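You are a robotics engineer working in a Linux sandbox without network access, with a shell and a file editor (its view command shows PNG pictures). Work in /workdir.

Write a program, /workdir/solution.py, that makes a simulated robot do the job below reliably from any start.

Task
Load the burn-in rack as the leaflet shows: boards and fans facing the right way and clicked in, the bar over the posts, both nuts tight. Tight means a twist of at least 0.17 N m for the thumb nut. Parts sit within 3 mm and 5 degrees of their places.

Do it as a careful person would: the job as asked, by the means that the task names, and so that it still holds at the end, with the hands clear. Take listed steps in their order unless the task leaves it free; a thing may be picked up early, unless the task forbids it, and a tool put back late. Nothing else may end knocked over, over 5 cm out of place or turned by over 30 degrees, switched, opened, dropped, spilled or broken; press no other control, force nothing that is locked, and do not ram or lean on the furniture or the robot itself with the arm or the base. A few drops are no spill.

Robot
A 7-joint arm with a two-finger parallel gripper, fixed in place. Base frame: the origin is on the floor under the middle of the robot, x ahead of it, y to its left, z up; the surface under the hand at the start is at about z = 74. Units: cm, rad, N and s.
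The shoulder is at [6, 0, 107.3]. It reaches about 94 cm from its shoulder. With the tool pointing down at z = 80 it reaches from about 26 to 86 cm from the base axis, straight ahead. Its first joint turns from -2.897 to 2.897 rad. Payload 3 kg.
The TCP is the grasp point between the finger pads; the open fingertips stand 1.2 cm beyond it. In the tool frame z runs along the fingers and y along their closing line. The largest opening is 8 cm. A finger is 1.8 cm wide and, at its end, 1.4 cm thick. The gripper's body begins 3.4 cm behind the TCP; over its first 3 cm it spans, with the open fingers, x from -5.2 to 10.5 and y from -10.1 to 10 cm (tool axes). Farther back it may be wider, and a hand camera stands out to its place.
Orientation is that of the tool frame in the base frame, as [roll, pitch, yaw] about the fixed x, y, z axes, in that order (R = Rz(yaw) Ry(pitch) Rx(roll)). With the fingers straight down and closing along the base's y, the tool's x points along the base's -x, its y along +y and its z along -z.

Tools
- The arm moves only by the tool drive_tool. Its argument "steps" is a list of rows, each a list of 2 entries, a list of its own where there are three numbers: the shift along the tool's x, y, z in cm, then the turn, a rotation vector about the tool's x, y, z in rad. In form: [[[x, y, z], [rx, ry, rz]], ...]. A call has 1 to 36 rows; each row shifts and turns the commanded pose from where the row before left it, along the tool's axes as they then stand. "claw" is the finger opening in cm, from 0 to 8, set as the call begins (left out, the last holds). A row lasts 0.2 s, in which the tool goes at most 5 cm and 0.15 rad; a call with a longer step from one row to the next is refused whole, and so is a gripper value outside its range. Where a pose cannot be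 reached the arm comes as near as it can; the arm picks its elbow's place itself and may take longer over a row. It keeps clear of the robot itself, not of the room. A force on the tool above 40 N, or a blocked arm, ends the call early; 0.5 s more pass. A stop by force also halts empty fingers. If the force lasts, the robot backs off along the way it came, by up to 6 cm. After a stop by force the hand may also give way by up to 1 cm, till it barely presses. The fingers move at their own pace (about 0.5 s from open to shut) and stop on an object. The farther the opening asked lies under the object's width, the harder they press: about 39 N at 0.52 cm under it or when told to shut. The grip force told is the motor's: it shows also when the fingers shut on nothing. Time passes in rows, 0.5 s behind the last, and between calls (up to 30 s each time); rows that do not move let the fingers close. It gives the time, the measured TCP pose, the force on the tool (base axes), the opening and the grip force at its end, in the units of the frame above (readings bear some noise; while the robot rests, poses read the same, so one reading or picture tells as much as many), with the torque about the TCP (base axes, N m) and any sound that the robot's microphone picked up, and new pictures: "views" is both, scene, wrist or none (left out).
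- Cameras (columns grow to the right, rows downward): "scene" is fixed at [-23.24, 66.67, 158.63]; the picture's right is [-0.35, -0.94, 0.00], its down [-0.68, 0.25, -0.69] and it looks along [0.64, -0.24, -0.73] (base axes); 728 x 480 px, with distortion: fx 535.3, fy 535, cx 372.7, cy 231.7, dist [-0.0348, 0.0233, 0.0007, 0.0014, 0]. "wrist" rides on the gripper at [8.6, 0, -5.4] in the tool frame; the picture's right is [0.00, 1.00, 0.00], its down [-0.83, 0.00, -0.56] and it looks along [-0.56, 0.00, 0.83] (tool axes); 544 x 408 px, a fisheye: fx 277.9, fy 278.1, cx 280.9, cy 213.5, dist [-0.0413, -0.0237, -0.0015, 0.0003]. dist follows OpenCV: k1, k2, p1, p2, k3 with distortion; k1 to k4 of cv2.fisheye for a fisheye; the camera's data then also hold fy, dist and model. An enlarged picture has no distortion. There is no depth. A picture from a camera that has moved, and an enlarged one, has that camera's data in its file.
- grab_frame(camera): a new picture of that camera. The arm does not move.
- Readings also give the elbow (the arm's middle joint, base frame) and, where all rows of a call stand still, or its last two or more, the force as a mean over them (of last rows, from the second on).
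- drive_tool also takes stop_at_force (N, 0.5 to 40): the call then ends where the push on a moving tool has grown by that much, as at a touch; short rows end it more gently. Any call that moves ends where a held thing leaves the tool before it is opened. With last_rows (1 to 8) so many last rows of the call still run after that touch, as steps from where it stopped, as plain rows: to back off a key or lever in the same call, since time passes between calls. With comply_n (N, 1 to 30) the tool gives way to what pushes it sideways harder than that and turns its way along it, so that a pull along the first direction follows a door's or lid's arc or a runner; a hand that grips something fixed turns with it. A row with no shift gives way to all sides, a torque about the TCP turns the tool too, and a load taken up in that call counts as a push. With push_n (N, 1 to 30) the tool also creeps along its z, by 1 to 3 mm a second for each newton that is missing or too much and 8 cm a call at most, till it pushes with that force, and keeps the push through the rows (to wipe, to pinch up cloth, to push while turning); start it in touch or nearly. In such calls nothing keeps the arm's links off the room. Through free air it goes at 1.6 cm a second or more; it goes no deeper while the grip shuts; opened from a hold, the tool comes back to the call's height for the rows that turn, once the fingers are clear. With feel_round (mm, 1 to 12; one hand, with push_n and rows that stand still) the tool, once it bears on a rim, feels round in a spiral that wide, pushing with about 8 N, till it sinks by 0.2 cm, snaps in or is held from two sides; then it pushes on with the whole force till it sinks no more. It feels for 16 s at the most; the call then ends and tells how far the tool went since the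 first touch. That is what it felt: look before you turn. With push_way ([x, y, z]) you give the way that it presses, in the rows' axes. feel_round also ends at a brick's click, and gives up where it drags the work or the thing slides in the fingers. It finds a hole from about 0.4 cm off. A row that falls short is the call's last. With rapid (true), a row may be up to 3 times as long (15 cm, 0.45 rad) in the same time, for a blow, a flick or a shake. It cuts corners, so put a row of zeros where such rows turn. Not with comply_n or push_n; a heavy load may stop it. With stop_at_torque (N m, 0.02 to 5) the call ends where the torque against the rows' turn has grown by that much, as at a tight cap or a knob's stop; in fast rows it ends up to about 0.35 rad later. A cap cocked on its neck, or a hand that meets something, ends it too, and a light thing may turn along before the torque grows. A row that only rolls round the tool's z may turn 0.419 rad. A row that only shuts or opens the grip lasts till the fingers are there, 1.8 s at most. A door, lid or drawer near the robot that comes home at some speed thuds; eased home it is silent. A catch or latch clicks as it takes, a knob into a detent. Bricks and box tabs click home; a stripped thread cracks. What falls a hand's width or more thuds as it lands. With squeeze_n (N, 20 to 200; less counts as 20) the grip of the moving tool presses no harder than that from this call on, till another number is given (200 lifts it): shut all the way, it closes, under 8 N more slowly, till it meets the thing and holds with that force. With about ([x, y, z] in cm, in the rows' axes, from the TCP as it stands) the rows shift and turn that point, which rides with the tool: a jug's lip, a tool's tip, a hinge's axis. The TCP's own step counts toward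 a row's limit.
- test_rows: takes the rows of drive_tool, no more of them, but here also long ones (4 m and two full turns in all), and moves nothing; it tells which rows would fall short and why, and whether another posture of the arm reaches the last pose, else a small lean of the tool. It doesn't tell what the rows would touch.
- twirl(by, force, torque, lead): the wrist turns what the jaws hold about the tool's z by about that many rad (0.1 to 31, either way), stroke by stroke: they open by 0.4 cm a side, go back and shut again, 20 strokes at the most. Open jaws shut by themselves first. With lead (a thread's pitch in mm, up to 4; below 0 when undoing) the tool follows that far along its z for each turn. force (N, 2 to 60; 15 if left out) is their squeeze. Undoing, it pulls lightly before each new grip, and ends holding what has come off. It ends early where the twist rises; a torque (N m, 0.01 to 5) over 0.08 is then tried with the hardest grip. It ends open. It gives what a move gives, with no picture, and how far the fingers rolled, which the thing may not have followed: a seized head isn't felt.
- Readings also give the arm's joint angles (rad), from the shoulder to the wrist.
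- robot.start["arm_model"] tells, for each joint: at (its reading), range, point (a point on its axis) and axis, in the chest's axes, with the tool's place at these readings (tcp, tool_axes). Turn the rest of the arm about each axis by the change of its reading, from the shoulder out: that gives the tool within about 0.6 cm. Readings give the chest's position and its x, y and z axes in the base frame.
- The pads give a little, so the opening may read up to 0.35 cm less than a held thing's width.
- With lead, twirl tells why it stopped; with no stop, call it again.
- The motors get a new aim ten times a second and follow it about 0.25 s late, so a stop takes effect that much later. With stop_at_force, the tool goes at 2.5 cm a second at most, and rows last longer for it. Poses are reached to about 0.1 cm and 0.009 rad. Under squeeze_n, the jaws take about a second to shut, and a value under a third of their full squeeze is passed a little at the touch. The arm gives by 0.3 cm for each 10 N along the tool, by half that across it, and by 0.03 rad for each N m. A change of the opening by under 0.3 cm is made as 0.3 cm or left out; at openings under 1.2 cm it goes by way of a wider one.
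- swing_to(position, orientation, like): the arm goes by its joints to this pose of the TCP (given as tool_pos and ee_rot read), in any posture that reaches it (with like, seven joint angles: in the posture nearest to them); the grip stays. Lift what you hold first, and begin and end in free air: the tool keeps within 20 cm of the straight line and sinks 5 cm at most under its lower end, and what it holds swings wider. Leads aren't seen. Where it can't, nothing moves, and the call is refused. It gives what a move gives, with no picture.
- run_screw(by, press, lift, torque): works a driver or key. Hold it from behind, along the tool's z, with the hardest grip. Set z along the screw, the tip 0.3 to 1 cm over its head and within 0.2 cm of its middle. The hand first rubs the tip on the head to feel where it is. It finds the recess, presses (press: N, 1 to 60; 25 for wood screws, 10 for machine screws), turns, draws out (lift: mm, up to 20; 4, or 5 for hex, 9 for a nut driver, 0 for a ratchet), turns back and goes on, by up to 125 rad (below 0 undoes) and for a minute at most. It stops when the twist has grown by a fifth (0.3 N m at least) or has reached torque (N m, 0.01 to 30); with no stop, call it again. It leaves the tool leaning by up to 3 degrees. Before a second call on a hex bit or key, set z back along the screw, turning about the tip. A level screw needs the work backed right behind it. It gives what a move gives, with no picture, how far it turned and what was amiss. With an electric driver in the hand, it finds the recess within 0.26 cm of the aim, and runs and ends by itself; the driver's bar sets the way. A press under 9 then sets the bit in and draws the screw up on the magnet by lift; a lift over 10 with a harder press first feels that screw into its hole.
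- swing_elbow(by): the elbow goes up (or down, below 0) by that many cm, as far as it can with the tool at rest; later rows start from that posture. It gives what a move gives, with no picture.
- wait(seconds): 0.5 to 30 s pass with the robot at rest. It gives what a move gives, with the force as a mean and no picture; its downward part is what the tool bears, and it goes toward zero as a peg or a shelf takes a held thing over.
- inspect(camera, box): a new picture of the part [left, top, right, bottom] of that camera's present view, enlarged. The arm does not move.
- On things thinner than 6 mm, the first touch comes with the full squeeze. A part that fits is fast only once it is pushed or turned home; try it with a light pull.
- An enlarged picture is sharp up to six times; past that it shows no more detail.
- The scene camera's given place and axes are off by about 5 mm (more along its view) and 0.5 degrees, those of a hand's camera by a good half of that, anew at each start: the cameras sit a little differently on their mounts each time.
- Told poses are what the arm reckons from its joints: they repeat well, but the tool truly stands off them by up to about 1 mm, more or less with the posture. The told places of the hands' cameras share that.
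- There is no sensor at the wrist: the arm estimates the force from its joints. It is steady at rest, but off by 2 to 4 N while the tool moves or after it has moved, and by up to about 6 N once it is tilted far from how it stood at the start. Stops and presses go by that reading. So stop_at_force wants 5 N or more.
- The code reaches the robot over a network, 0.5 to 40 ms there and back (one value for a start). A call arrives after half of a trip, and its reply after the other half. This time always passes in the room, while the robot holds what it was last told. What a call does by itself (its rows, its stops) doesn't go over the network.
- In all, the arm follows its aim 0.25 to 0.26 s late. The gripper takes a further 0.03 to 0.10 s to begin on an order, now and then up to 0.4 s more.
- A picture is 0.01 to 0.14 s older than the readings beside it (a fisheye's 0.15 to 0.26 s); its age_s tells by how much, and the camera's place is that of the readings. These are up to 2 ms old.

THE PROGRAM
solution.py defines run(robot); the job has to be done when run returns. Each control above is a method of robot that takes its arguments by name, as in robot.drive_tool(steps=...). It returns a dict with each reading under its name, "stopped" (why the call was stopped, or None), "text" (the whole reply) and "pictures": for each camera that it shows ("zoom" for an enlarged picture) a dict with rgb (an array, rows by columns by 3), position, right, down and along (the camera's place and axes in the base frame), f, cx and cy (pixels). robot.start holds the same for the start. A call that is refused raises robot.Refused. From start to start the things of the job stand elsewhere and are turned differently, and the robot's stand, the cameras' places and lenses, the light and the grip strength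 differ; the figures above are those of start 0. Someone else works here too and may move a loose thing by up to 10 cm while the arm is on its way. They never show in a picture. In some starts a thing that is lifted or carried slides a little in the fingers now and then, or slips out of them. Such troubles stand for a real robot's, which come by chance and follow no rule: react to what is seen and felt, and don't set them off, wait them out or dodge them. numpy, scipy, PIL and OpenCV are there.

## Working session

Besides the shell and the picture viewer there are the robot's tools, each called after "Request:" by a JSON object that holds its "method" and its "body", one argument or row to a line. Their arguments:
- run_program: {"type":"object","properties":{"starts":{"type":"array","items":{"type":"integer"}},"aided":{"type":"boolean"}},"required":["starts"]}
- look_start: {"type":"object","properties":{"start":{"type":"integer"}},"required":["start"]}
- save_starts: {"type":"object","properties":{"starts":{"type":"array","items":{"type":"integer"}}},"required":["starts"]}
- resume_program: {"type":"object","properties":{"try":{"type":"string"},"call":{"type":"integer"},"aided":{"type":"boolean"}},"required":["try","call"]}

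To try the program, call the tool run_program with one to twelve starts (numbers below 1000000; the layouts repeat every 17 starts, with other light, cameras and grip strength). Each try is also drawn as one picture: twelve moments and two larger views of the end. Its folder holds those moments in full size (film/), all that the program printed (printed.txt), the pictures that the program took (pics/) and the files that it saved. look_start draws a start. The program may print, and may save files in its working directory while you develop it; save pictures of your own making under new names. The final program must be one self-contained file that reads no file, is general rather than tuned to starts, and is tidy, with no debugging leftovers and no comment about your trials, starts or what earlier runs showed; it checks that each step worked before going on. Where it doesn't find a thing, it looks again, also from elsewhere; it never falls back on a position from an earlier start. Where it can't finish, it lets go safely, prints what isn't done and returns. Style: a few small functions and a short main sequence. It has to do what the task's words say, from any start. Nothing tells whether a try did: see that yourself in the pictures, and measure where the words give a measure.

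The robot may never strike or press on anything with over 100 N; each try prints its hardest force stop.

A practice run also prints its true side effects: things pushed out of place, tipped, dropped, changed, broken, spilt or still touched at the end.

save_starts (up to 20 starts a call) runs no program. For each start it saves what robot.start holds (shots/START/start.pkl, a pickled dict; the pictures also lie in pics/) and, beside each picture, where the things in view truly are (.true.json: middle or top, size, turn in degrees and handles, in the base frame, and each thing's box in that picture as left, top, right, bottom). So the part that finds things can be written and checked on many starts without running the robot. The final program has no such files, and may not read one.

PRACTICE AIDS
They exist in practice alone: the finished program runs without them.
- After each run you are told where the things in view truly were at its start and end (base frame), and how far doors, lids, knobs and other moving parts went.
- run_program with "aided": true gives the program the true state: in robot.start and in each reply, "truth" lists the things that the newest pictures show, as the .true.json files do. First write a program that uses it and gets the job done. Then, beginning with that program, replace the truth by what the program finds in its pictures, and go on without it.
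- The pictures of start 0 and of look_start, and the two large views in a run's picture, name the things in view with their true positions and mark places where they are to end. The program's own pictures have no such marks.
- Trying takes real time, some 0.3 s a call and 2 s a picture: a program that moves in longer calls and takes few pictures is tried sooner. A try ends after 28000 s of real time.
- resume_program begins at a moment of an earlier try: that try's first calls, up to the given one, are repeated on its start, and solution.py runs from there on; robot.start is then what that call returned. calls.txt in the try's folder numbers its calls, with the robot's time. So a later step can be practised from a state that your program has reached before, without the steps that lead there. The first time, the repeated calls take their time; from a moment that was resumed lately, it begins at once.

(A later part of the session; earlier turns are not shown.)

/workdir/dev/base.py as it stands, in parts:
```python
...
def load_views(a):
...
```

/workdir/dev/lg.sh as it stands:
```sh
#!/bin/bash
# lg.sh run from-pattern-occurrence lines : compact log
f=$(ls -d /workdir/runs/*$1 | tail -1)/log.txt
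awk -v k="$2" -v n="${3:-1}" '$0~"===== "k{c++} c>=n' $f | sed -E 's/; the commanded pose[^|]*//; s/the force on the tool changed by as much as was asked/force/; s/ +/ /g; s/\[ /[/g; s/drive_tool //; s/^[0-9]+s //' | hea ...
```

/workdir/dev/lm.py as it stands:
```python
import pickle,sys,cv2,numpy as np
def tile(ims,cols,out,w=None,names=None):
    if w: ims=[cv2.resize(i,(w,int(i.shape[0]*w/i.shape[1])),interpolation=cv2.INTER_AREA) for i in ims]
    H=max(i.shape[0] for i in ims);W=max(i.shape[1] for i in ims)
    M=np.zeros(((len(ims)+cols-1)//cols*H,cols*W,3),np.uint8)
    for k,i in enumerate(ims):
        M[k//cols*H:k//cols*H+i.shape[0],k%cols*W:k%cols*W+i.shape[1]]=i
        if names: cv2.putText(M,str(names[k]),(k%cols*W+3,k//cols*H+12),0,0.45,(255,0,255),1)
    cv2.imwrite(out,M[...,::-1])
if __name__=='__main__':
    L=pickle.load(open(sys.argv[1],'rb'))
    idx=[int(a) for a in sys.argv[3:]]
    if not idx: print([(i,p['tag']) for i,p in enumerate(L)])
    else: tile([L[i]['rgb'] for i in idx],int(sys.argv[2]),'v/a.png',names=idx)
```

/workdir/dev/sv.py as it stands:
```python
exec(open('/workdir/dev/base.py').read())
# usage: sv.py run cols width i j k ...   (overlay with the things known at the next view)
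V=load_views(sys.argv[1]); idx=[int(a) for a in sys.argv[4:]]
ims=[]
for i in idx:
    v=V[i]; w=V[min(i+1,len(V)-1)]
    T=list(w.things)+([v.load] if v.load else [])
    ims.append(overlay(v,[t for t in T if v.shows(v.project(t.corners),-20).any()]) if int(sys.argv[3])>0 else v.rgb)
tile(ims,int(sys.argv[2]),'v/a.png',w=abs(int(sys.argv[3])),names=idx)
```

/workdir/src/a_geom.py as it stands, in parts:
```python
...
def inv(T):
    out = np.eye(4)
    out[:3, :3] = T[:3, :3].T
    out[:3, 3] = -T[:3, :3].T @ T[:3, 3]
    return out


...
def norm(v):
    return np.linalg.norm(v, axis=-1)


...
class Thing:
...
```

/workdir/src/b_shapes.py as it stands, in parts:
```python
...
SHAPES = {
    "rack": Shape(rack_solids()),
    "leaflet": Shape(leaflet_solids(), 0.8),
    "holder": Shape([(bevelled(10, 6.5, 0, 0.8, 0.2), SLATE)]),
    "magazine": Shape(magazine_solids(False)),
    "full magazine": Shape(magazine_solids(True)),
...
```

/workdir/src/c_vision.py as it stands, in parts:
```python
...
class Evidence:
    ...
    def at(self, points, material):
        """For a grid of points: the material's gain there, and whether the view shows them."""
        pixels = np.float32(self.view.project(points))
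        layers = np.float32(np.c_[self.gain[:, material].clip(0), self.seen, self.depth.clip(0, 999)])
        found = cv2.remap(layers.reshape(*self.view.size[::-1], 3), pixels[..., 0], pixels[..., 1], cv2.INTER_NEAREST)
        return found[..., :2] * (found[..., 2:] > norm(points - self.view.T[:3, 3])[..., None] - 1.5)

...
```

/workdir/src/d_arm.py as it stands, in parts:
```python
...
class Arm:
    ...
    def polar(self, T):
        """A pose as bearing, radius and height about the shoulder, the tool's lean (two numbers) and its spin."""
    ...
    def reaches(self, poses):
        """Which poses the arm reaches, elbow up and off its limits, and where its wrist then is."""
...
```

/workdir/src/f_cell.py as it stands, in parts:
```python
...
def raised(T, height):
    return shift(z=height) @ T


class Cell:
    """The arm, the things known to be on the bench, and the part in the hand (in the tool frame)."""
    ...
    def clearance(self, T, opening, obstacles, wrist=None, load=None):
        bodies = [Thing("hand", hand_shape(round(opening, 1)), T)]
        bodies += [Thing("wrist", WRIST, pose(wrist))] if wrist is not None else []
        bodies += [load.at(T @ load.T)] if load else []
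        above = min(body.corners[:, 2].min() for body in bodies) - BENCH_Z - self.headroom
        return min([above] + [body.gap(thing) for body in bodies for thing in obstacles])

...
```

Request:
{"method": "run_program", "body": {
  "starts": [0,1,5,7,9,10,11,12]
}}

```text
start 0: the program ran to its end; ended at 1930 s after 814 calls; force stops 0; side effects: none; picture: runs/027_start0/film.png
truly, at the start (base frame, cm): card guide middle [58.5, 14.9, 76.1], turned -45.0 degrees; spacer sleeve middle [58.1, 37.1, 78.2], turned -45.0 degrees; card guide middle [59.9, 22.2, 76.1], turned 131.0 degrees; spacer sleeve middle [68.7, 26.5, 78.2], turned -45.0 degrees; hold-down bar middle [36.9, 44.2, 76.8], turned -49.0 degrees; burn-in board middle [18.5, 71.6, 79.4], turned -160.0 degrees; burn-in board middle [21.6, 72.8, 79.4], turned -160.0 degrees; burn-in board middle [24.7, 73.9, 79.4], turned -160.0 degrees; burn-in board middle [27.8, 75.0, 79.4], turned -160.0 degrees; burn-in board middle [30.9, 76.1, 79.4], turned -160.0 degrees; burn-in board middle [34.0, 77.3, 79.4], turned -160.0 degrees; cooling fan middle [65.1, 40.4, 78.2], turned -45.0 degrees; thumb nut middle [63.5, 34.3, 75.5], turned 62.0 degrees; cooling fan middle [72.0, 33.6, 78.2], turned -45.0 degrees; thumb nut middle [82.7, 28.8, 74.7], turned -121.0 degrees; fittings holder middle [65.9, 34.3, 75.1], turned -45.0 degrees
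truly, at the end (base frame, cm): card guide middle [41.7, 48.8, 77.5], turned 135.0 degrees; spacer sleeve middle [36.7, 61.5, 78.8], turned 120.0 degrees; card guide middle [46.4, 53.4, 77.5], turned -45.0 degrees; spacer sleeve middle [54.4, 43.8, 78.8], turned 59.0 degrees; hold-down bar middle [45.5, 52.6, 85.1], turned 135.0 degrees; burn-in board middle [49.8, 45.4, 80.8], turned -46.0 degrees; burn-in board middle [47.7, 47.5, 80.8], turned -46.0 degrees; burn-in board middle [45.5, 49.6, 80.8], turned -45.0 degrees; burn-in board middle [43.4, 51.7, 80.8], turned -46.0 degrees; burn-in board middle [41.3, 53.9, 80.8], turned -45.0 degrees; burn-in board middle [39.2, 56.0, 80.8], turned -45.0 degrees; cooling fan middle [45.9, 58.9, 78.8], turned -45.0 degrees; thumb nut middle [54.4, 43.8, 83.8], turned 75.0 degrees; cooling fan middle [51.8, 53.0, 78.8], turned -45.0 degrees; thumb nut middle [36.7, 61.4, 83.8], turned -88.0 degrees; leaflet middle [69.7, 61.4, 87.3], turned -55.0 degrees
The rack is loaded.

start 1: the program ran to its end; ended at 1609 s after 707 calls; force stops 0; side effects: none; picture: runs/027_start1/film.png
truly, at the start (base frame, cm): card guide middle [52.8, 21.1, 76.1], turned -59.0 degrees; spacer sleeve middle [55.2, 31.0, 78.2], turned -44.0 degrees; card guide middle [59.8, 44.3, 76.1], turned 43.0 degrees; spacer sleeve middle [66.0, 20.5, 78.2], turned -44.0 degrees; hold-down bar middle [29.6, 34.4, 76.8], turned -36.0 degrees; burn-in board middle [12.5, 53.0, 79.4], turned -123.0 degrees; burn-in board middle [14.3, 55.8, 79.4], turned -123.0 degrees; burn-in board middle [16.1, 58.5, 79.4], turned -123.0 degrees; burn-in board middle [17.9, 61.3, 79.4], turned -123.0 degrees; burn-in board middle [19.8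, 64.0, 79.4], turned -123.0 degrees; burn-in board middle [21.6, 66.8, 79.4], turned -123.0 degrees; cooling fan middle [62.3, 34.3, 78.2], turned -44.0 degrees; thumb nut middle [58.7, 27.6, 75.5], turned -44.0 degrees; cooling fan middle [69.1, 27.6, 78.2], turned -44.0 degrees; thumb nut middle [74.6, 34.5, 74.7], turned 135.0 degrees
truly, at the end (base frame, cm): card guide middle [38.2, 45.3, 77.5], turned 135.0 degrees; spacer sleeve middle [50.9, 40.2, 78.8], turned 32.0 degrees; card guide middle [42.9, 49.9, 77.5], turned -45.0 degrees; spacer sleeve middle [33.1, 57.9, 78.8], turned 144.0 degrees; hold-down bar middle [42.0, 49.1, 85.1], turned -45.0 degrees; burn-in board middle [46.2, 41.9, 80.8], turned -45.0 degrees; burn-in board middle [44.1, 44.0, 80.8], turned -45.0 degrees; burn-in board middle [42.0, 46.1, 80.8], turned -45.0 degrees; burn-in board middle [39.9, 48.2, 80.8], turned -45.0 degrees; burn-in board middle [37.8, 50.4, 80.8], turned -45.0 degrees; burn-in board middle [35.6, 52.5, 80.8], turned -45.0 degrees; cooling fan middle [48.3, 49.4, 78.8], turned -45.0 degrees; thumb nut middle [50.8, 40.2, 83.8], turned -33.0 degrees; cooling fan middle [42.4, 55.4, 78.8], turned -45.0 degrees; thumb nut middle [33.2, 57.9, 83.8], turned 169.0 degrees; leaflet middle [53.8, 77.5, 87.3], turned -55.0 degrees
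The rack is loaded.

start 5: the program ran to its end; ended at 1741 s after 776 calls; force stops 0; side effects: none; picture: runs/027_start5/film.png
truly, at the start (base frame, cm): card guide middle [58.1, 18.5, 76.1], turned -35.0 degrees; spacer sleeve middle [66.4, 28.4, 78.2], turned -24.0 degrees; card guide middle [59.8, 36.4, 76.1], turned -135.0 degrees; spacer sleeve middle [80.1, 22.2, 78.2], turned -24.0 degrees; hold-down bar middle [41.1, 41.7, 76.8], turned -40.0 degrees; burn-in board middle [25.3, 55.2, 79.4], turned -110.0 degrees; burn-in board middle [26.5, 58.3, 79.4], turned -110.0 degrees; burn-in board middle [27.6, 61.4, 79.4], turned -110.0 degrees; burn-in board middle [28.7, 64.5, 79.4], turned -110.0 degrees; burn-in board middle [29.9, 67.6, 79.4], turned -110.0 degrees; burn-in board middle [31.0, 70.7, 79.4], turned -110.0 degrees; cooling fan middle [71.9, 33.9, 78.2], turned -24.0 degrees; thumb nut middle [70.9, 26.3, 75.5], turned -24.0 degrees; cooling fan middle [80.6, 29.9, 78.2], turned -24.0 degrees; thumb nut middle [76.2, 26.2, 75.5], turned 77.0 degrees
truly, at the end (base frame, cm): card guide middle [49.9, 49.9, 77.5], turned -45.0 degrees; spacer sleeve middle [58.0, 40.3, 78.8], turned 84.0 degrees; card guide middle [45.3, 45.3, 77.5], turned 135.0 degrees; spacer sleeve middle [40.2, 57.9, 78.8], turned -166.0 degrees; hold-down bar middle [49.1, 49.1, 85.1], turned 135.0 degrees; burn-in board middle [53.3, 41.9, 80.8], turned -45.0 degrees; burn-in board middle [51.2, 44.0, 80.8], turned -45.0 degrees; burn-in board middle [49.1, 46.1, 80.8], turned -45.0 degrees; burn-in board middle [46.9, 48.2, 80.8], turned -45.0 degrees; burn-in board middle [44.8, 50.4, 80.8], turned -45.0 degrees; burn-in board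 middle [42.7, 52.5, 80.8], turned -45.0 degrees; cooling fan middle [55.4, 49.4, 78.8], turned -45.0 degrees; thumb nut middle [40.2, 57.9, 83.8], turned -12.0 degrees; cooling fan middle [49.4, 55.4, 78.8], turned -45.0 degrees; thumb nut middle [57.9, 40.2, 83.8], turned 124.0 degrees; leaflet middle [77.8, 63.6, 87.3], turned -41.0 degrees
The rack is loaded.

start 7: the program ran to its end; ended at 1547 s after 700 calls; force stops 0; side effects: none; picture: runs/027_start7/film.png
truly, at the start (base frame, cm): card guide middle [68.1, 6.6, 76.1], turned -54.0 degrees; spacer sleeve middle [59.7, 31.3, 78.2], turned -53.0 degrees; card guide middle [46.4, 29.1, 76.1], turned -35.0 degrees; spacer sleeve middle [68.7, 19.3, 78.2], turned -53.0 degrees; hold-down bar middle [38.7, 26.7, 76.8], turned -49.0 degrees; burn-in board middle [23.4, 58.0, 79.4], turned -117.0 degrees; burn-in board middle [24.9, 61.0, 79.4], turned -117.0 degrees; burn-in board middle [26.4, 63.9, 79.4], turned -117.0 degrees; burn-in board middle [27.9, 66.8, 79.4], turned -117.0 degrees; burn-in board middle [29.4, 69.8, 79.4], turned -117.0 degrees; burn-in board middle [31.0, 72.7, 79.4], turned -117.0 degrees; cooling fan middle [67.2, 33.5, 78.2], turned -53.0 degrees; thumb nut middle [64.4, 28.5, 75.5], turned 77.0 degrees; cooling fan middle [72.9, 25.8, 78.2], turned -53.0 degrees; thumb nut middle [65.8, 23.2, 75.5], turned -53.0 degrees; board holder middle [27.4, 65.8, 74.7], turned -27.0 degrees
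truly, at the end (base frame, cm): card guide middle [46.4, 46.4, 77.5], turned -45.0 degrees; spacer sleeve middle [36.8, 54.4, 78.8], turned 103.0 degrees; card guide middle [41.7, 41.7, 77.5], turned 135.0 degrees; spacer sleeve middle [54.4, 36.7, 78.8], turned 53.0 degrees; hold-down bar middle [45.6, 45.5, 85.1], turned -45.0 degrees; burn-in board middle [49.8, 38.3, 80.8], turned -45.0 degrees; burn-in board middle [47.7, 40.4, 80.8], turned -45.0 degrees; burn-in board middle [45.5, 42.6, 80.8], turned -45.0 degrees; burn-in board middle [43.4, 44.7, 80.8], turned -45.0 degrees; burn-in board middle [41.3, 46.8, 80.8], turned -45.0 degrees; burn-in board middle [39.2, 48.9, 80.8], turned -45.0 degrees; cooling fan middle [51.8, 45.9, 78.8], turned -45.0 degrees; thumb nut middle [54.4, 36.7, 83.8], turned 80.0 degrees; cooling fan middle [45.9, 51.8, 78.8], turned -45.0 degrees; thumb nut middle [36.7, 54.4, 83.8], turned -11.0 degrees; leaflet middle [66.9, 68.7, 87.3], turned -46.0 degrees
The rack is loaded.

start 9: the program ran to its end; ended at 1027 s after 468 calls; force stops 0; side effects: none; picture: runs/027_start9/film.png
truly, at the start (base frame, cm): card guide middle [49.7, 14.6, 76.1], turned 112.0 degrees; spacer sleeve middle [56.8, 29.0, 78.2], turned -52.0 degrees; card guide middle [33.0, 34.1, 76.1], turned -50.0 degrees; spacer sleeve middle [66.0, 17.2, 78.2], turned -52.0 degrees; hold-down bar middle [30.6, 30.6, 76.8], turned -45.0 degrees; burn-in board middle [14.9, 45.5, 79.4], turned -140.0 degrees; burn-in board middle [17.4, 47.6, 79.4], turned -140.0 degrees; burn-in board middle [20.0, 49.7, 79.4], turned -140.0 degrees; burn-in board middle [22.5, 51.8, 79.4], turned -140.0 degrees; burn-in board middle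 [25.0, 53.9, 79.4], turned -140.0 degrees; burn-in board middle [27.6, 56.0, 79.4], turned -140.0 degrees; cooling fan middle [64.2, 31.4, 78.2], turned -52.0 degrees; thumb nut middle [59.8, 25.1, 75.5], turned -52.0 degrees; cooling fan middle [72.9, 30.2, 75.2], turned 127.0 degrees; thumb nut middle [82.0, 17.5, 74.7], turned 1.0 degrees; fittings holder middle [64.2, 25.2, 75.1], turned -52.0 degrees
truly, at the end (base frame, cm): card guide middle [42.8, 42.8, 77.5], turned -45.0 degrees; spacer sleeve middle [56.8, 29.0, 78.2], turned -52.0 degrees; card guide middle [38.2, 38.2, 77.5], turned 135.0 degrees; spacer sleeve middle [66.0, 17.2, 78.2], turned -52.0 degrees; hold-down bar middle [30.6, 30.6, 76.8], turned -45.0 degrees; burn-in board middle [44.1, 36.9, 80.8], turned -45.0 degrees; burn-in board middle [21.9, 55.3, 76.2], turned 147.0 degrees; burn-in board middle [42.0, 39.0, 80.8], turned -45.0 degrees; burn-in board middle [39.9, 41.2, 80.8], turned -45.0 degrees; burn-in board middle [37.8, 43.3, 80.8], turned -45.0 degrees; burn-in board middle [35.6, 45.4, 80.8], turned -45.0 degrees; cooling fan middle [64.2, 31.4, 78.2], turned -52.0 degrees; thumb nut middle [59.8, 25.1, 75.5], turned -52.0 degrees; cooling fan middle [72.9, 30.2, 75.2], turned 127.0 degrees; thumb nut middle [82.0, 17.5, 74.7], turned 1.0 degrees; board holder middle [21.0, 47.8, 75.1], turned -33.0 degrees
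Not done: board, fan, fan, sleeve, sleeve, bar, nut, nut (the hand finds no way to take a board).

start 10: the program ran to its end; ended at 800 s after 544 calls; force stops 0; side effects: none; picture: runs/027_start10/film.png
truly, at the start (base frame, cm): card guide middle [44.6, 6.4, 76.1], turned 128.0 degrees; spacer sleeve middle [62.9, 12.6, 78.2], turned -47.0 degrees; card guide middle [63.2, 0.5, 76.1], turned 150.0 degrees; spacer sleeve middle [73.1, 1.7, 78.2], turned -47.0 degrees; hold-down bar middle [38.6, 21.8, 76.8], turned 133.0 degrees; burn-in board middle [15.9, 44.2, 79.4], turned -169.0 degrees; burn-in board middle [19.2, 44.8, 79.4], turned -169.0 degrees; burn-in board middle [22.4, 45.5, 79.4], turned -169.0 degrees; burn-in board middle [25.6, 46.1, 79.4], turned -169.0 degrees; burn-in board middle [28.9, 46.8, 79.4], turned -169.0 degrees; burn-in board middle [32.1, 47.4, 79.4], turned -169.0 degrees; cooling fan middle [70.0, 15.7, 78.2], turned -47.0 degrees; thumb nut middle [66.2, 9.1, 75.5], turned -47.0 degrees; cooling fan middle [76.6, 8.6, 78.2], turned -47.0 degrees; thumb nut middle [69.8, 5.3, 75.5], turned -47.0 degrees
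truly, at the end (base frame, cm): card guide middle [41.7, 27.6, 77.5], turned 135.0 degrees; spacer sleeve middle [62.9, 12.6, 78.2], turned -47.0 degrees; card guide middle [46.4, 32.2, 77.5], turned -45.0 degrees; spacer sleeve middle [73.1, 1.7, 78.2], turned -47.0 degrees; hold-down bar middle [38.6, 21.8, 76.8], turned 133.0 degrees; burn-in board middle [15.9, 44.2, 79.4], turned -169.0 degrees; burn-in board middle [19.2, 44.8, 79.4], turned -169.0 degrees; burn-in board middle [45.5, 28.4, 80.8], turned -45.0 degrees; burn-in board middle [43.4, 30.6, 80.8], turned -45.0 degrees; burn-in board middle [41.3, 32.7, 80.8], turned -45.0 degrees; burn-in board middle [39.2, 34.8, 80.8], turned -45.0 degrees; cooling fan middle [70.0, 15.7, 78.2], turned -47.0 degrees; thumb nut middle [66.2, 9.1, 75.5], turned -47.0 degrees; cooling fan middle [76.6, 8.6, 78.2], turned -47.0 degrees; thumb nut middle [69.8, 5.3, 75.5], turned -47.0 degrees; board holder middle [24.5, 45.9, 74.7], turned -79.0 degrees
Not done: board, board, fan, fan, sleeve, sleeve, bar, nut, nut (the fingers did not get round the board).

start 11: the simulator could not run this start; take another

start 12: the program ran to its end; ended at 1693 s after 774 calls; force stops 0; side effects: none; picture: runs/027_start12/film.png
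truly, at the start (base frame, cm): card guide middle [53.9, -28.9, 76.1], turned -33.0 degrees; spacer sleeve middle [68.4, -16.5, 78.2], turned -74.0 degrees; card guide middle [58.6, -7.4, 76.1], turned -77.0 degrees; spacer sleeve middle [72.6, -31.0, 78.2], turned -74.0 degrees; hold-down bar middle [52.2, -5.5, 76.8], turned -93.0 degrees; burn-in board middle [63.2, 26.6, 79.4], turned 172.0 degrees; burn-in board middle [66.5, 26.1, 79.4], turned 172.0 degrees; burn-in board middle [69.7, 25.7, 79.4], turned 172.0 degrees; burn-in board middle [73.0, 25.2, 79.4], turned 172.0 degrees; burn-in board middle [76.3, 24.7, 79.4], turned 172.0 degrees; burn-in board middle [79.5, 24.2, 79.4], turned 172.0 degrees; cooling fan middle [76.2, -17.1, 78.2], turned -74.0 degrees; thumb nut middle [71.3, -22.1, 75.5], turned -112.0 degrees; cooling fan middle [78.8, -26.3, 78.2], turned -74.0 degrees; thumb nut middle [68.3, -36.3, 74.7], turned -37.0 degrees
truly, at the end (base frame, cm): card guide middle [64.0, 5.0, 77.5], turned 90.0 degrees; spacer sleeve middle [69.4, 17.5, 78.8], turned 83.0 degrees; card guide middle [70.6, 5.0, 77.5], turned -90.0 degrees; spacer sleeve middle [69.4, -7.5, 78.8], turned 13.0 degrees; hold-down bar middle [69.4, 5.0, 85.1], turned -90.0 degrees; burn-in board middle [67.3, -3.1, 80.8], turned -90.0 degrees; burn-in board middle [67.3, -0.1, 80.8], turned -90.0 degrees; burn-in board middle [67.3, 2.9, 80.8], turned -90.0 degrees; burn-in board middle [67.3, 5.9, 80.8], turned -90.0 degrees; burn-in board middle [67.3, 8.9, 80.8], turned -90.0 degrees; burn-in board middle [67.3, 11.9, 80.8], turned -90.0 degrees; cooling fan middle [74.1, 9.2, 78.8], turned -90.0 degrees; thumb nut middle [69.4, -7.5, 83.8], turned -108.0 degrees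; cooling fan middle [74.1, 0.8, 78.8], turned -90.0 degrees; thumb nut middle [69.4, 17.5, 83.8], turned -16.0 degrees; leaflet middle [97.3, 10.7, 87.3], turned -86.0 degrees
The rack is loaded.
```

```bash
cd /workdir; for s in 0 1 5 7 9 10 12; do echo "--- $s"; grep -E "TROUBLE|twist |plan .* False|left the tool|surveyed|feel_round|thud|crack|gone" runs/027_start$s/log.txt | grep -v -E "\* twirl|eased" | sed -E 's/ +/ /g; s/\[ /[/g' | awk '!/surveyed/ || n++' | cut -c1-200 | head -14; tail -1 runs/027_start$s/log.txt | cut -c1-30; done
```

```text
--- 0
876s c602 v155 * drive_tool {'push_n': 12, 'feel_round': 3} 1158.10 [46.08 53.16 84.70] [-0.20 0.10 0.60] 6.76 the tool went since the first touch: [0.03, 0.13, -0.39] | stopped in row 6: it sank and 
902s c615 v161 plan nut (0, 1, -15) False <[58. 16. 74.] r[0. -0. 90.]> lean 13.95 15.00
909s c619 v162 TROUBLE the nut is no longer where it was
925s c623 v164 plan nut (0, 1, -15) False <[58. 16. 74.] r[0. 0. 0.]> lean 14.55 15.00
962s c657 v174 surveyed [nut<[58.05 15.96 74.78] yaw 0.6 tilt 0.3>] missing []
1115s c731 v185 twist 0.33 43.32 2.20
1288s c804 v195 twist 0.28 54.04 2.29
1313s c814 v199 sits nut [0.74
--- 1
889s c627 v154 twist 0.29 42.80 2.22
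1036s c697 v166 twist 0.29 38.54 2.26
1062s c707 v170 sits nut [0.86
--- 5
537s c374 v101 TROUBLE the fan has slid too far in the fingers
794s c585 v151 * drive_tool {'push_n': 12, 'feel_round': 3} 1109.90 [49.38 49.49 84.71] [2.60 2.00 1.30] 6.75 the tool went since the first touch: [-0.13, 0.08, -0.64] | stopped in row 6: it sank and 
952s c665 v164 twist 0.28 41.31 2.27
972s c687 v168 * drive_tool {'stop_at_force': 20} 1447.20 [76.32 26.18 78.80] [0.20 -0.40 -0.40] 0.00 stopped in row 8: the held thing left the tool; the commanded pose is now the measured one
972s c687 v168 TROUBLE the nut has slipped out of the fingers
984s c698 v171 surveyed [nut<[76.55 25.95 75.52] yaw 1.2 tilt 0.7>] missing []
1115s c766 v180 twist 0.24 38.05 2.30
1145s c776 v184 sits nut [0.81
--- 7
662s c474 v127 * drive_tool {'push_n': 12, 'feel_round': 3} 880.10 [36.75 54.51 81.62] [0.80 0.30 2.60] 1.32 the tool went since the first touch: [-0.14, -0.06, -7.49] | stopped in row 6: it sank and 
885s c621 v156 twist 0.28 37.47 2.30
1016s c690 v166 twist 0.25 38.34 2.33
1047s c700 v170 sits nut [0.86
--- 9
444s c291 v77 * drive_tool {} 552.70 [16.94 48.60 90.79] [-1.60 -1.10 -0.90] 0.00 stopped in row 5: the held thing left the tool; the commanded pose is now the measured one
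444s c291 v77 TROUBLE stopped in row 5: the held thing left the tool; the commanded pose is now the measured one
579s c335 v98 surveyed [board<[76.77 80.74 74.7 ] yaw 118.5 tilt 89.6>] missing []
703s c372 v116 surveyed [] missing [board]
778s c428 v134 gone magazine<[21.5 51.06 74.67] yaw -140.6 tilt 0.3>
804s c428 v134 surveyed [magazine<[20.92 47.67 74.92] yaw -124.0 tilt 3.6> board<[21.9 55.28 75.78] yaw 139.9 tilt 95.4>] missing []
813s c432 v136 TROUBLE the hand finds no way to take a board
817s c436 v138 TROUBLE the hand finds no way to take a board
821s c440 v140 TROUBLE the hand finds no way to take a board
826s c444 v142 TROUBLE the hand finds no way to take a board
830s c448 v144 TROUBLE the hand finds no way to take a board
834s c452 v146 TROUBLE the hand finds no way to take a board
839s c456 v148 TROUBLE the hand finds no way to take a board
842s c460 v150 TROUBLE the hand finds no way to take a board
851s c468 v154 TROUBLE the han
--- 10
382s c251 v66 TROUBLE the fingers did not get round the board
391s c271 v69 TROUBLE the fingers did not get round the board
401s c292 v72 TROUBLE the fingers did not get round the board
471s c363 v89 TROUBLE the fingers did not get round the board
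479s c383 v92 TROUBLE the fingers did not get round the board
488s c403 v95 TROUBLE the fingers did not get round the board
500s c424 v98 TROUBLE the fingers did not get round the board
513s c444 v101 TROUBLE the fingers did not get round the board
523s c464 v104 TROUBLE the fingers did not get round the board
533s c484 v107 TROUBLE the fingers did not get round the board
543s c504 v110 TROUBLE the fingers did not get round the board
555s c524 v113 TROUBLE the fingers did not get round the board
567s c544 v116 TROUBLE the fingers did not get round the board
567s c544 v116 TROUBLE the fin
--- 12
572s c418 v108 TROUBLE the fan is no longer where it was
656s c482 v127 surveyed [sleeve<[67.03 -16.76 75.44] yaw 92.0 tilt 89.3>] missing []
716s c525 v137 * drive_tool {'push_n': 12, 'feel_round': 3} 974.70 [69.32 17.52 81.80] [-0.60 -0.10 2.20] 1.31 the tool went since the first touch: [-0.06, -0.03, -7.5] | stopped in row 6: it sank and
819s c609 v157 * drive_tool {'push_n': 12, 'feel_round': 3} 1133.10 [69.29 5.02 87.12] [1.40 -0.20 2.30] 1.18 the tool went since the first touch: [-0.18, 0.12, -0.66] | stopped in row 6: it sank and 
873s c659 v169 * drive_tool {'push_n': 12, 'feel_round': 3} 1219.20 [69.36 17.71 85.57] [0.60 -1.70 1.70] 2.14 the tool went since the first touch: [-0.08, 0.28, -0.63] | stopped in row 6: it sank and
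967s c694 v170 twist 0.40 37.47 2.16
1103s c764 v180 twist 0.27 38.07 2.30
1138s c774 v184 sits nut [0.75
```

View /workdir/runs/027_start9/film.png

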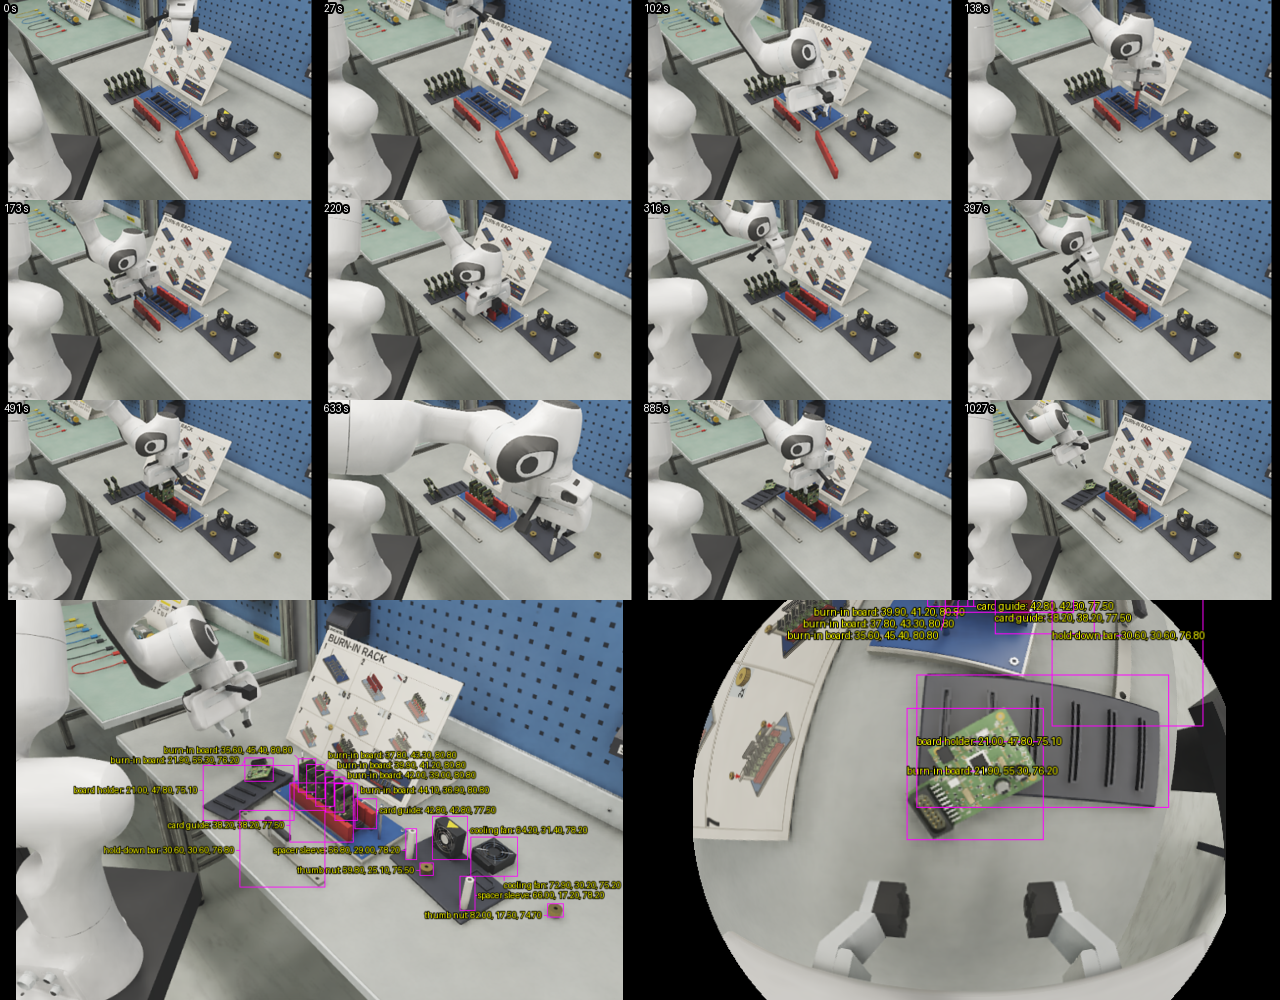

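```bash
cd /workdir && for s in 0 1 5 7 9 10 11 12; do d=runs/027_start$s; echo $s $(ls -l --time-style=+%H:%M $d/cp0.pkl $d/log.txt $d/film.png $d/solution.py 2>/dev/null | awk '{print $6}'); done; ls runs/027_start11; du -sh runs; df -h /workdir | tail -1; dev/lg.sh 027_start9 board 5 34 230
```

```text
0 03:34 00:00 03:51 03:30
1 03:33 00:00 03:47 03:30
5 03:33 00:00 03:49 03:30
7 03:33 00:00 03:47 03:30
9 03:33 00:00 03:44 03:30
10 03:33 00:00 03:39 03:30
11 03:32 06:24 03:30
12 03:33 00:00 03:49 03:30
cp0.pkl
cp1.pkl
cp10.pkl
cp2.pkl
cp3.pkl
cp4.pkl
cp5.pkl
cp6.pkl
cp7.pkl
cp8.pkl
cp9.pkl
log.txt
pics
printed.txt
solution.py
views.pkl
1.8G	runs
/dev/vda        252G  3.3G   78G   4% /
c271 v73 ===== board 6
c275 v75 size_up board<[17.22 47.52 79.3 ] yaw -140.6 tilt 3.9> [0.90] [-0.05 -0.09 0. ]
c275 v75 plan board (0, -1, 0) True <[43.58 37.29 76.19] r[0.02 -0.01 -45.16]> lean 3.92 0.02
c279 v76 hover 0.94 <[-0.1 -0.05 0.04] r[-0.05 -0.33 0.06]>
c290 v77 load [0.67 0.61] <[0.02 0.04 -0.05] r[0.44 0.87 -0.81]>
c291 v77 * {} 552.70 [16.94 48.60 90.79] [-1.60 -1.10 -0.90] 0.00 stopped in row 5: the held thing left the tool
c291 v77 TROUBLE stopped in row 5: the held thing left the tool
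c298 v80 search board [0.11@29,51/90 0.03@-5,41/90 0.03@-4,41/90 0.00@35,74/0 0.00@40,74/90]
c310 v86 search board [0.28@16,19/91 0.23@20,20/3 0.00@45,62/0 0.00@48,65/90 0.00@48,66/90]
c315 v88 * {} 639.20 [68.30 24.35 106.04] [-1.50 1.80 0.00] 7.96 out of reach, approached as far as the arm can: row 11 (row 11: joint 1 at its end (1 is at the shoulder); short by 0.5 cm and 0.017 rad)
c319 v90 * {} 645.80 [77.04 24.43 104.88] [-2.60 -1.50 1.80] 7.96 out of reach, approached as far as the arm can: row 6 (row 6: joint 1 at its end (1 is at the shoulder); short by 1.5 cm and 0.07 rad)
c323 v92 * {} 652.30 [52.02 44.42 104.98] [-0.60 -0.50 0.40] 7.96 out of reach, approached as far as the arm can: row 6 (row 6: joint 1 at its end (1 is at the shoulder); short by 0.9 cm and 0.017 rad)
c325 v93 * {} 653.80 [51.98 44.44 105.08] [-1.50 0.00 0.60] 7.96 out of reach, approached as far as the arm can: row 4 (row 4: joint 1 at its end (1 is at the shoulder); short by 0.5 cm and 0.017 rad)
c335 v98 search board [0.67@77,81/90 0.60@77,80/90 0.26@57,58/90 0.24@57,58/90 0.23@57,59/91]
c335 v98 surveyed [board<[76.77 80.74 74.7 ] yaw 118.5 tilt 89.6>] missing []
c335 v98 search board []
c335 v98 size_up board<[76.77 80.74 74.7 ] yaw 118.5 tilt 89.6> [0.00 0.00] [0. 0. 0.]
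c335 v98 search board []
c347 v104 search board [0.19@17,47/5 0.18@17,46/2 0.10@60,61/90 0.05@17,48/1 0.00@46,67/90]
c352 v106 * {} 760.40 [68.28 24.18 105.99] [-0.80 0.20 0.80] 7.96 out of reach, approached as far as the arm can: row 11 (row 11: joint 1 at its end (1 is at the shoulder); short by 0.7 cm and 0.035 rad)
c356 v108 * {} 767.00 [77.17 24.22 104.82] [-1.90 1.50 0.90] 7.96 out of reach, approached as far as the arm can: row 6 (row 6: joint 1 at its end (1 is at the shoulder); short by 1.7 cm and 0.07 rad)
c360 v110 * {} 773.60 [52.08 44.33 105.08] [-1.80 0.00 1.30] 7.96 out of reach, approached as far as the arm can: row 6 (row 6: joint 1 at its end (1 is at the shoulder); short by 1.1 cm and 0.017 rad)
c362 v111 * {} 775.10 [52.07 44.40 105.06] [-2.40 -1.10 1.40] 7.96 out of reach, approached as far as the arm can: row 4 (row 4: joint 1 at its end (1 is at the shoulder); short by 0.4 cm and 0.017 rad)
c372 v116 search board [0.19@57,59/91 0.18@56,59/90 0.18@56,62/89 0.17@56,60/90 0.17@56,61/89]
c372 v116 surveyed [] missing [board]
c380 v120 search board [0.61@15,45/4]
c380 v120 size_up board<[14.66 45.45 79.33] yaw -140.5 tilt 4.5> [0.66 0.61 0.66 0.61] [-0.05 -0.07 0.04]
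c380 v120 plan board (0, -1, 0) True <[43.58 37.29 76.19] r[0.02 -0.01 -45.16]> lean 4.48 0.02
c383 v121 hover 0.96 <[0.02 -0.05 0.04] r[-0.28 -0.26 -0.01]>
c394 v122 load [0.60 0.49] <[-0.05 0.1 0.03] r[0.01 0.22 -0.34]>
c396 v123 load [0.76] <[-0.21 0.13 0.01] r[0.21 0.31 -0.14]>
c397 v124 aim 0.74 <[-0.02 0. 0.06] r[0.01 -0.01 0.01]> off <[-0.24 0.11 5.28] r[0.28 -0.01 -0.09]>
c403 v125 load [0.75 0.69] <[-0.19 0.17 0.04] r[0.2 0.17 0.1 ]>
c404 v126 aim 0.76 <[0.01 -0.04 0.05] r[-0.01 -0.02 0.03]> off <[0.07 0.02 3.88] r[-0.02 -0.26 -0.35]>
```

```bash
cd /workdir && cat runs/027_start11/printed.txt; wc -l runs/027_start11/log.txt; ls -l --time-style=+%H:%M runs/027_start11/cp*.pkl | awk '{print $6,$7}' | tr '\n' ' '; dev/lg.sh 027_start11 sleeve 1 12 200; tail -22 runs/027_start11/log.txt | cut -c1-260
```

```text
Not done: sleeve, sleeve, bar, nut, nut (the sleeve does not lie in the fingers as it should; a sleeve was not found).
383 runs/027_start11/log.txt
03:32 runs/027_start11/cp0.pkl 03:33 runs/027_start11/cp1.pkl 03:39 runs/027_start11/cp10.pkl 03:34 runs/027_start11/cp2.pkl 03:34 runs/027_start11/cp3.pkl 03:35 runs/027_start11/cp4.pkl 03:35 runs/027_start11/cp5.pkl 03:36 runs/027_start11/cp6.pkl 03:37 runs/027_start11/cp7.pkl 03:37 runs/027_start11/cp8.pkl 03:38 runs/027_start11/cp9.pkl c429 v115 ===== sleeve 10
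c437 v119 search sleeve [0.62@79,8/0]
c437 v119 size_up sleeve<[79.03 8.23 78.25] yaw 1.3 tilt 0.1> [0.59 0.59 0.59 0.59] [-0.11 0.11 0.1 ]
c437 v119 plan sleeve (0, 1, 0) True <[40.41 43.69 75.31] r[0.02 -0.01 -165.3 ]> lean 0.13 0.01
c441 v120 hover 0.96 <[-0.04 -0.04 -0. ] r[0.13 0.11 0.01]>
c451 v121 load [0.79] <[0. -0.15 0.02] r[-0.29 -0.19 -0.01]>
c454 v122 load [0.03 0.01 -0.08] <[0.02 -0.15 0.03] r[-0.29 0.02 -0. ]>
c454 v122 TROUBLE the sleeve does not lie in the fingers as it should
c455 v122 * {'stop_at_force': 6} 856.50 [40.38 43.49 90.59] [-0.70 -0.30 0.90] 1.25 stopped in row 16: force
c457 v122 search sleeve []
c457 v122 size_up sleeve<[40.24 43.53 87.72] yaw -165.1 tilt 0.1> [0.00 0.00] [0. 0. 0.]
c457 v122 search sleeve []
9221s c457 v122 TROUBLE a sleeve was not found
9317s c457 v122 search sleeve []
9317s c457 v122 search sleeve []
9471s c457 v122 search sleeve []
9471s c457 v122 search sleeve []
9471s c457 v122 surveyed [] missing [sleeve sleeve]
9602s c457 v122 search sleeve []
9602s c457 v122 search sleeve []
9815s c457 v122 search sleeve []
9815s c457 v122 search sleeve []
9815s c457 v122 surveyed [] missing [sleeve sleeve]
9952s c457 v122 search sleeve []
9952s c457 v122 search sleeve []
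10176s c457 v122 search sleeve []
10176s c457 v122 search sleeve []
10176s c457 v122 surveyed [] missing [sleeve sleeve]
10291s c457 v122 search sleeve []
10291s c457 v122 search sleeve []
10472s c457 v122 search sleeve []
10472s c457 v122 search sleeve []
10472s c457 v122 surveyed [] missing [sleeve sleeve]
10472s c457 v122 TROUBLE a sleeve was not found
```

```bash
cd /workdir && python dev/sv.py 027_start11 3 420 119 120 121; cat > dev/off.py <<'E'
exec(open('/workdir/dev/base.py').read())
class Fake:
    def __init__(s,start): s.start=start
def offline(run,cp,view=None):
    d=pickle.load(open(f'/workdir/runs/{run}/cp{cp}.pkl','rb')); cell=Cell(Fake(d['start']))
    cell.things=[Thing(k,SHAPES[k],T) for k,T,_ in d['things']]; cell.fixed=[t for t,(_,_,f) in zip(cell.things,d['things']) if f]
    cell.arm.mount_error,cell.arm.gain,cell.footprint,cell.headroom=d['err'],d['gain'],d['foot'],0.0
    V=load_views(run)
    if view is not None:
        v=V[view]; n=[t.middle for t in cell.fixed]; cell.things=list(v.things); cell.fixed=[t for t in cell.things if min(norm(t.middle-m) for m in n)<1e-3]
        cell.arm.T=v.tool; cell.arm.opening=round(v.blind[0].shape.solids[2][0][:,1].min()*2,1); cell.load=v.load and v.load.at(inv(v.tool)@v.load.T)
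    cell.rack=cell.things[0]
    return cell,V
E
cat > /tmp/t.py <<'E'
exec(open('/workdir/dev/off.py').read())
cell,V=offline('027_start11',10,121); arm=cell.arm
print(arm.polar(arm.T),arm.opening,arm.reaches([arm.T,raised(arm.T,5),raised(arm.T,10)]),arm.model['range'])
print([(t.kind,round(float(cell.clearance(arm.T,arm.opening,[t],load=cell.load)),2)) for t in cell.things])
E
python /tmp/t.py
```

```text
[ 51.67  55.42 -14.7    0.01   0.   203.22] 1.2 (array([False, False, False]), array([[ 34.96,  36.55, 113.31],
       [ 34.96,  36.54, 118.31],
       [ 34.97,  36.54, 123.31]])) [[-2.86  2.86]
 [-1.73  1.73]
 [-2.86  2.86]
 [ 0.1   3.04]
 [-2.86  2.86]
 [-0.58  3.12]
 [-3.65  2.08]]
[('rack', 2.0), ('leaflet', 2.0), ('magazine', 2.0), ('holder', 2.0), ('bar', 2.0), ('nut', 2.0), ('nut', 2.0), ('sleeve', 2.0), ('guide', 2.0), ('guide', 2.0), ('board', 2.0), ('board', 2.0), ('board', 2.0), ('board', 2.0), ('board', 2.0), ('board', 2.0), ('fan', 2.0), ('fan', 2.0)]
```

View /workdir/v/a.png

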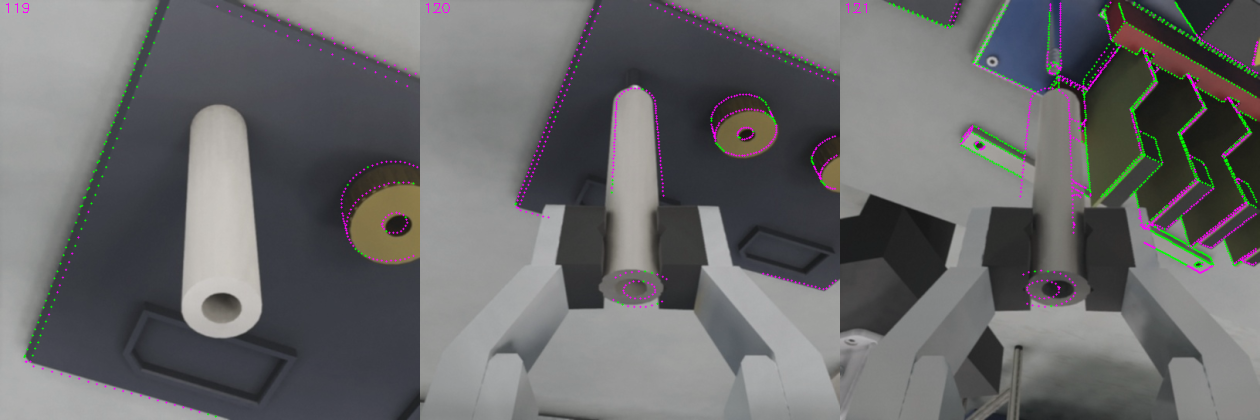

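```bash
cd /workdir && python dev/sv.py 027_start9 4 -330 76 77 78 116 120 121 128 129; dev/lg.sh 027_start9 board 5 70 200 | sed -n '40,52p'; echo; dev/lg.sh 027_start10 board 4 14 230;  dev/lg.sh 027_start10 board 5 14 230
```

```text
c413 v127 pressed 20 <[43.12 36.62 84.36] r[166.13 -68.68 0.04]> [-10.1 -5.2 21.9]
c416 v128 sits board [0.89] [0. -0.01 0.02] [0.05 0.05 0.26]
c416 v128 ===== board 7
c428 v134 gone magazine<[21.5 51.06 74.67] yaw -140.6 tilt 0.3>
c428 v134 search magazine [0.63@21,48/4]
c428 v134 search board [0.58@22,55/95 0.49@22,55/93 0.45@22,55/88 0.41@22,56/87 0.41@22,55/97]
c428 v134 surveyed [magazine<[20.92 47.67 74.92] yaw -124.0 tilt 3.6> board<[21.9 55.28 75.78] yaw 139.9 tilt 95.4>] missing []
c432 v136 size_up board<[21.74 55.3 76.11] yaw 146.1 tilt 99.6> [0.83] [-0.15 0.02 0.33]
c432 v136 TROUBLE the hand finds no way to take a board
c436 v138 size_up board<[21.75 55.3 76.14] yaw 146.4 tilt 99.7> [0.83] [0.01 0.01 0.03]
c436 v138 TROUBLE the hand finds no way to take a board
c440 v140 size_up board<[21.74 55.28 76.14] yaw 146.2 tilt 99.8> [0.72] [-0.01 -0.02 -0.01]
c440 v140 TROUBLE the hand finds no way to take a board

c229 v63 ===== board 5
c230 v63 * {} 437.80 [27.29 42.06 88.90] [-1.00 1.70 -2.00] 4.87 out of reach, approached as far as the arm can: row 12 (row 12: joint 1 at its end (1 is at the shoulder); short by 1.4 cm and 0.035 rad)
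c232 v64 * {} 439.60 [26.09 43.27 89.44] [-1.10 0.00 -1.60] 4.87 out of reach, approached as far as the arm can: row 6 (row 6: joint 1 at its end (1 is at the shoulder); short by 1.3 cm and 0.087 rad)
c233 v65 size_up board<[22.46 45.64 79.37] yaw -168.8 tilt 3.8> [0.71] [0.01 -0.02 -0.01]
c233 v65 plan board (0, -1, 0) True <[45.21 29.02 76.15] r[0.01 -0.02 -45.02]> lean 3.82 0.02
c235 v65 * {} 444.00 [26.00 43.46 89.38] [-1.60 1.80 -0.60] 4.87 out of reach, approached as far as the arm can: row 9 (row 9: joint 1 at its end (1 is at the shoulder); short by 0.4 cm and 0.07 rad)
c237 v66 hover 0.97 <[0.02 -0. -0.01] r[0.08 -0.15 0.29]>
c238 v66 * {} 449.60 [26.16 43.61 89.49] [-0.80 1.20 -1.50] 4.87 out of reach, approached as far as the arm can: row 17 (row 17: joint 1 at its end (1 is at the shoulder); short by 0.3 cm and 0.035 rad)
c240 v66 * {} 455.20 [24.51 43.60 88.82] [-0.40 0.60 0.20] 4.87 out of reach, approached as far as the arm can: row 6 (row 6: joint 1 at its end (1 is at the shoulder); short by 0.3 cm and 0.052 rad)
c241 v66 * {} 456.10 [24.50 43.71 88.80] [-0.50 0.30 -0.20] 4.87 out of reach, approached as far as the arm can: row 2 (row 2: joint 1 at its end (1 is at the shoulder); short by 0.3 cm and 0.052 rad)
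c242 v66 * {} 457.00 [24.53 43.75 88.81] [-0.80 0.50 -1.90] 4.87 out of reach, approached as far as the arm can: row 2 (row 2: joint 1 at its end (1 is at the shoulder); short by 0.3 cm and 0.052 rad)
c243 v66 * {} 457.90 [24.59 43.94 88.80] [-2.20 0.80 -1.10] 4.87 out of reach, approached as far as the arm can: row 2 (row 2: joint 1 at its end (1 is at the shoulder); short by 0.4 cm and 0.035 rad)
c244 v66 * {'stop_at_force': 8} 458.80 [24.62 43.89 88.62] [-1.60 -0.20 -0.70] 4.87 out of reach, approached as far as the arm can: row 2 (row 2: joint 1 at its end (1 is at the shoulder); short by 0.3 cm and 0.035 rad)
c245 v66 * {} 460.70 [24.77 44.19 87.25] [0.50 1.10 -2.10] 4.87 out of reach, approached as far as the arm can: row 7 (row 7: joint 1 at its end (1 is at the shoulder); short by 0.6 cm and 0.035 rad)
c337 v84 ===== board 6
c338 v84 * {} 591.20 [26.59 41.61 88.95] [-0.70 1.50 -1.60] 4.87 out of reach, approached as far as the arm can: row 11 (row 11: joint 1 at its end (1 is at the shoulder); short by 0.8 cm and 0.017 rad)
c340 v85 * {} 592.80 [25.60 42.23 89.21] [-0.30 1.80 -1.20] 4.87 out of reach, approached as far as the arm can: row 5 (row 5: joint 1 at its end (1 is at the shoulder); short by 1.4 cm and 0.07 rad)
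c342 v86 * {} 594.50 [25.52 42.20 89.22] [0.20 1.40 -1.30] 4.87 out of reach, approached as far as the arm can: row 3 (row 3: joint 1 at its end (1 is at the shoulder); short by 0.8 cm and 0.017 rad)
c345 v88 search board []
c345 v88 size_up board<[19.23 45.02 79.49] yaw -168.6 tilt 3.7> [0.60 0.60] [0.01 0.01 0.12]
c345 v88 plan board (0, -1, 0) True <[47.33 26.9 76.15] r[0.01 -0.02 -45.02]> lean 3.71 0.02
c347 v88 * {} 605.10 [20.77 45.07 92.32] [-0.60 1.20 0.10] 4.87 out of reach, approached as far as the arm can: row 12 (row 12: joint 1 at its end (1 is at the shoulder); short by 0.3 cm and 0.105 rad)
c349 v89 hover 0.92 <[0. 0.06 -0.04] r[-0.05 -0.44 0.12]>
c351 v89 * {} 617.40 [21.27 44.89 89.80] [-0.30 0.30 0.00] 4.87 out of reach, approached as far as the arm can: row 11 (row 11: joint 1 at its end (1 is at the shoulder); short by 0.3 cm and 0.035 rad)
c353 v89 * {} 621.60 [20.83 44.49 89.14] [-0.10 2.00 -0.10] 4.87 out of reach, approached as far as the arm can: row 1 (row 1: joint 1 at its end (1 is at the shoulder); short by 0.5 cm and 0.035 rad)
c354 v89 * {} 622.30 [20.84 44.49 89.14] [1.00 1.10 -0.70] 4.87 out of reach, approached as far as the arm can: row 1 (row 1: joint 1 at its end (1 is at the shoulder); short by 0.5 cm and 0.035 rad)
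c355 v89 * {} 623.00 [20.81 44.47 89.10] [0.80 1.20 -0.90] 4.87 out of reach, approached as far as the arm can: row 1 (row 1: joint 1 at its end (1 is at the shoulder); short by 0.5 cm and 0.035 rad)
c356 v89 * {'stop_at_force': 8} 624.10 [21.00 44.47 88.66] [-0.80 0.20 1.10] 4.87 out of reach, approached as far as the arm can: row 3 (row 3: joint 1 at its end (1 is at the shoulder); short by 0.5 cm and 0.0 rad)
```

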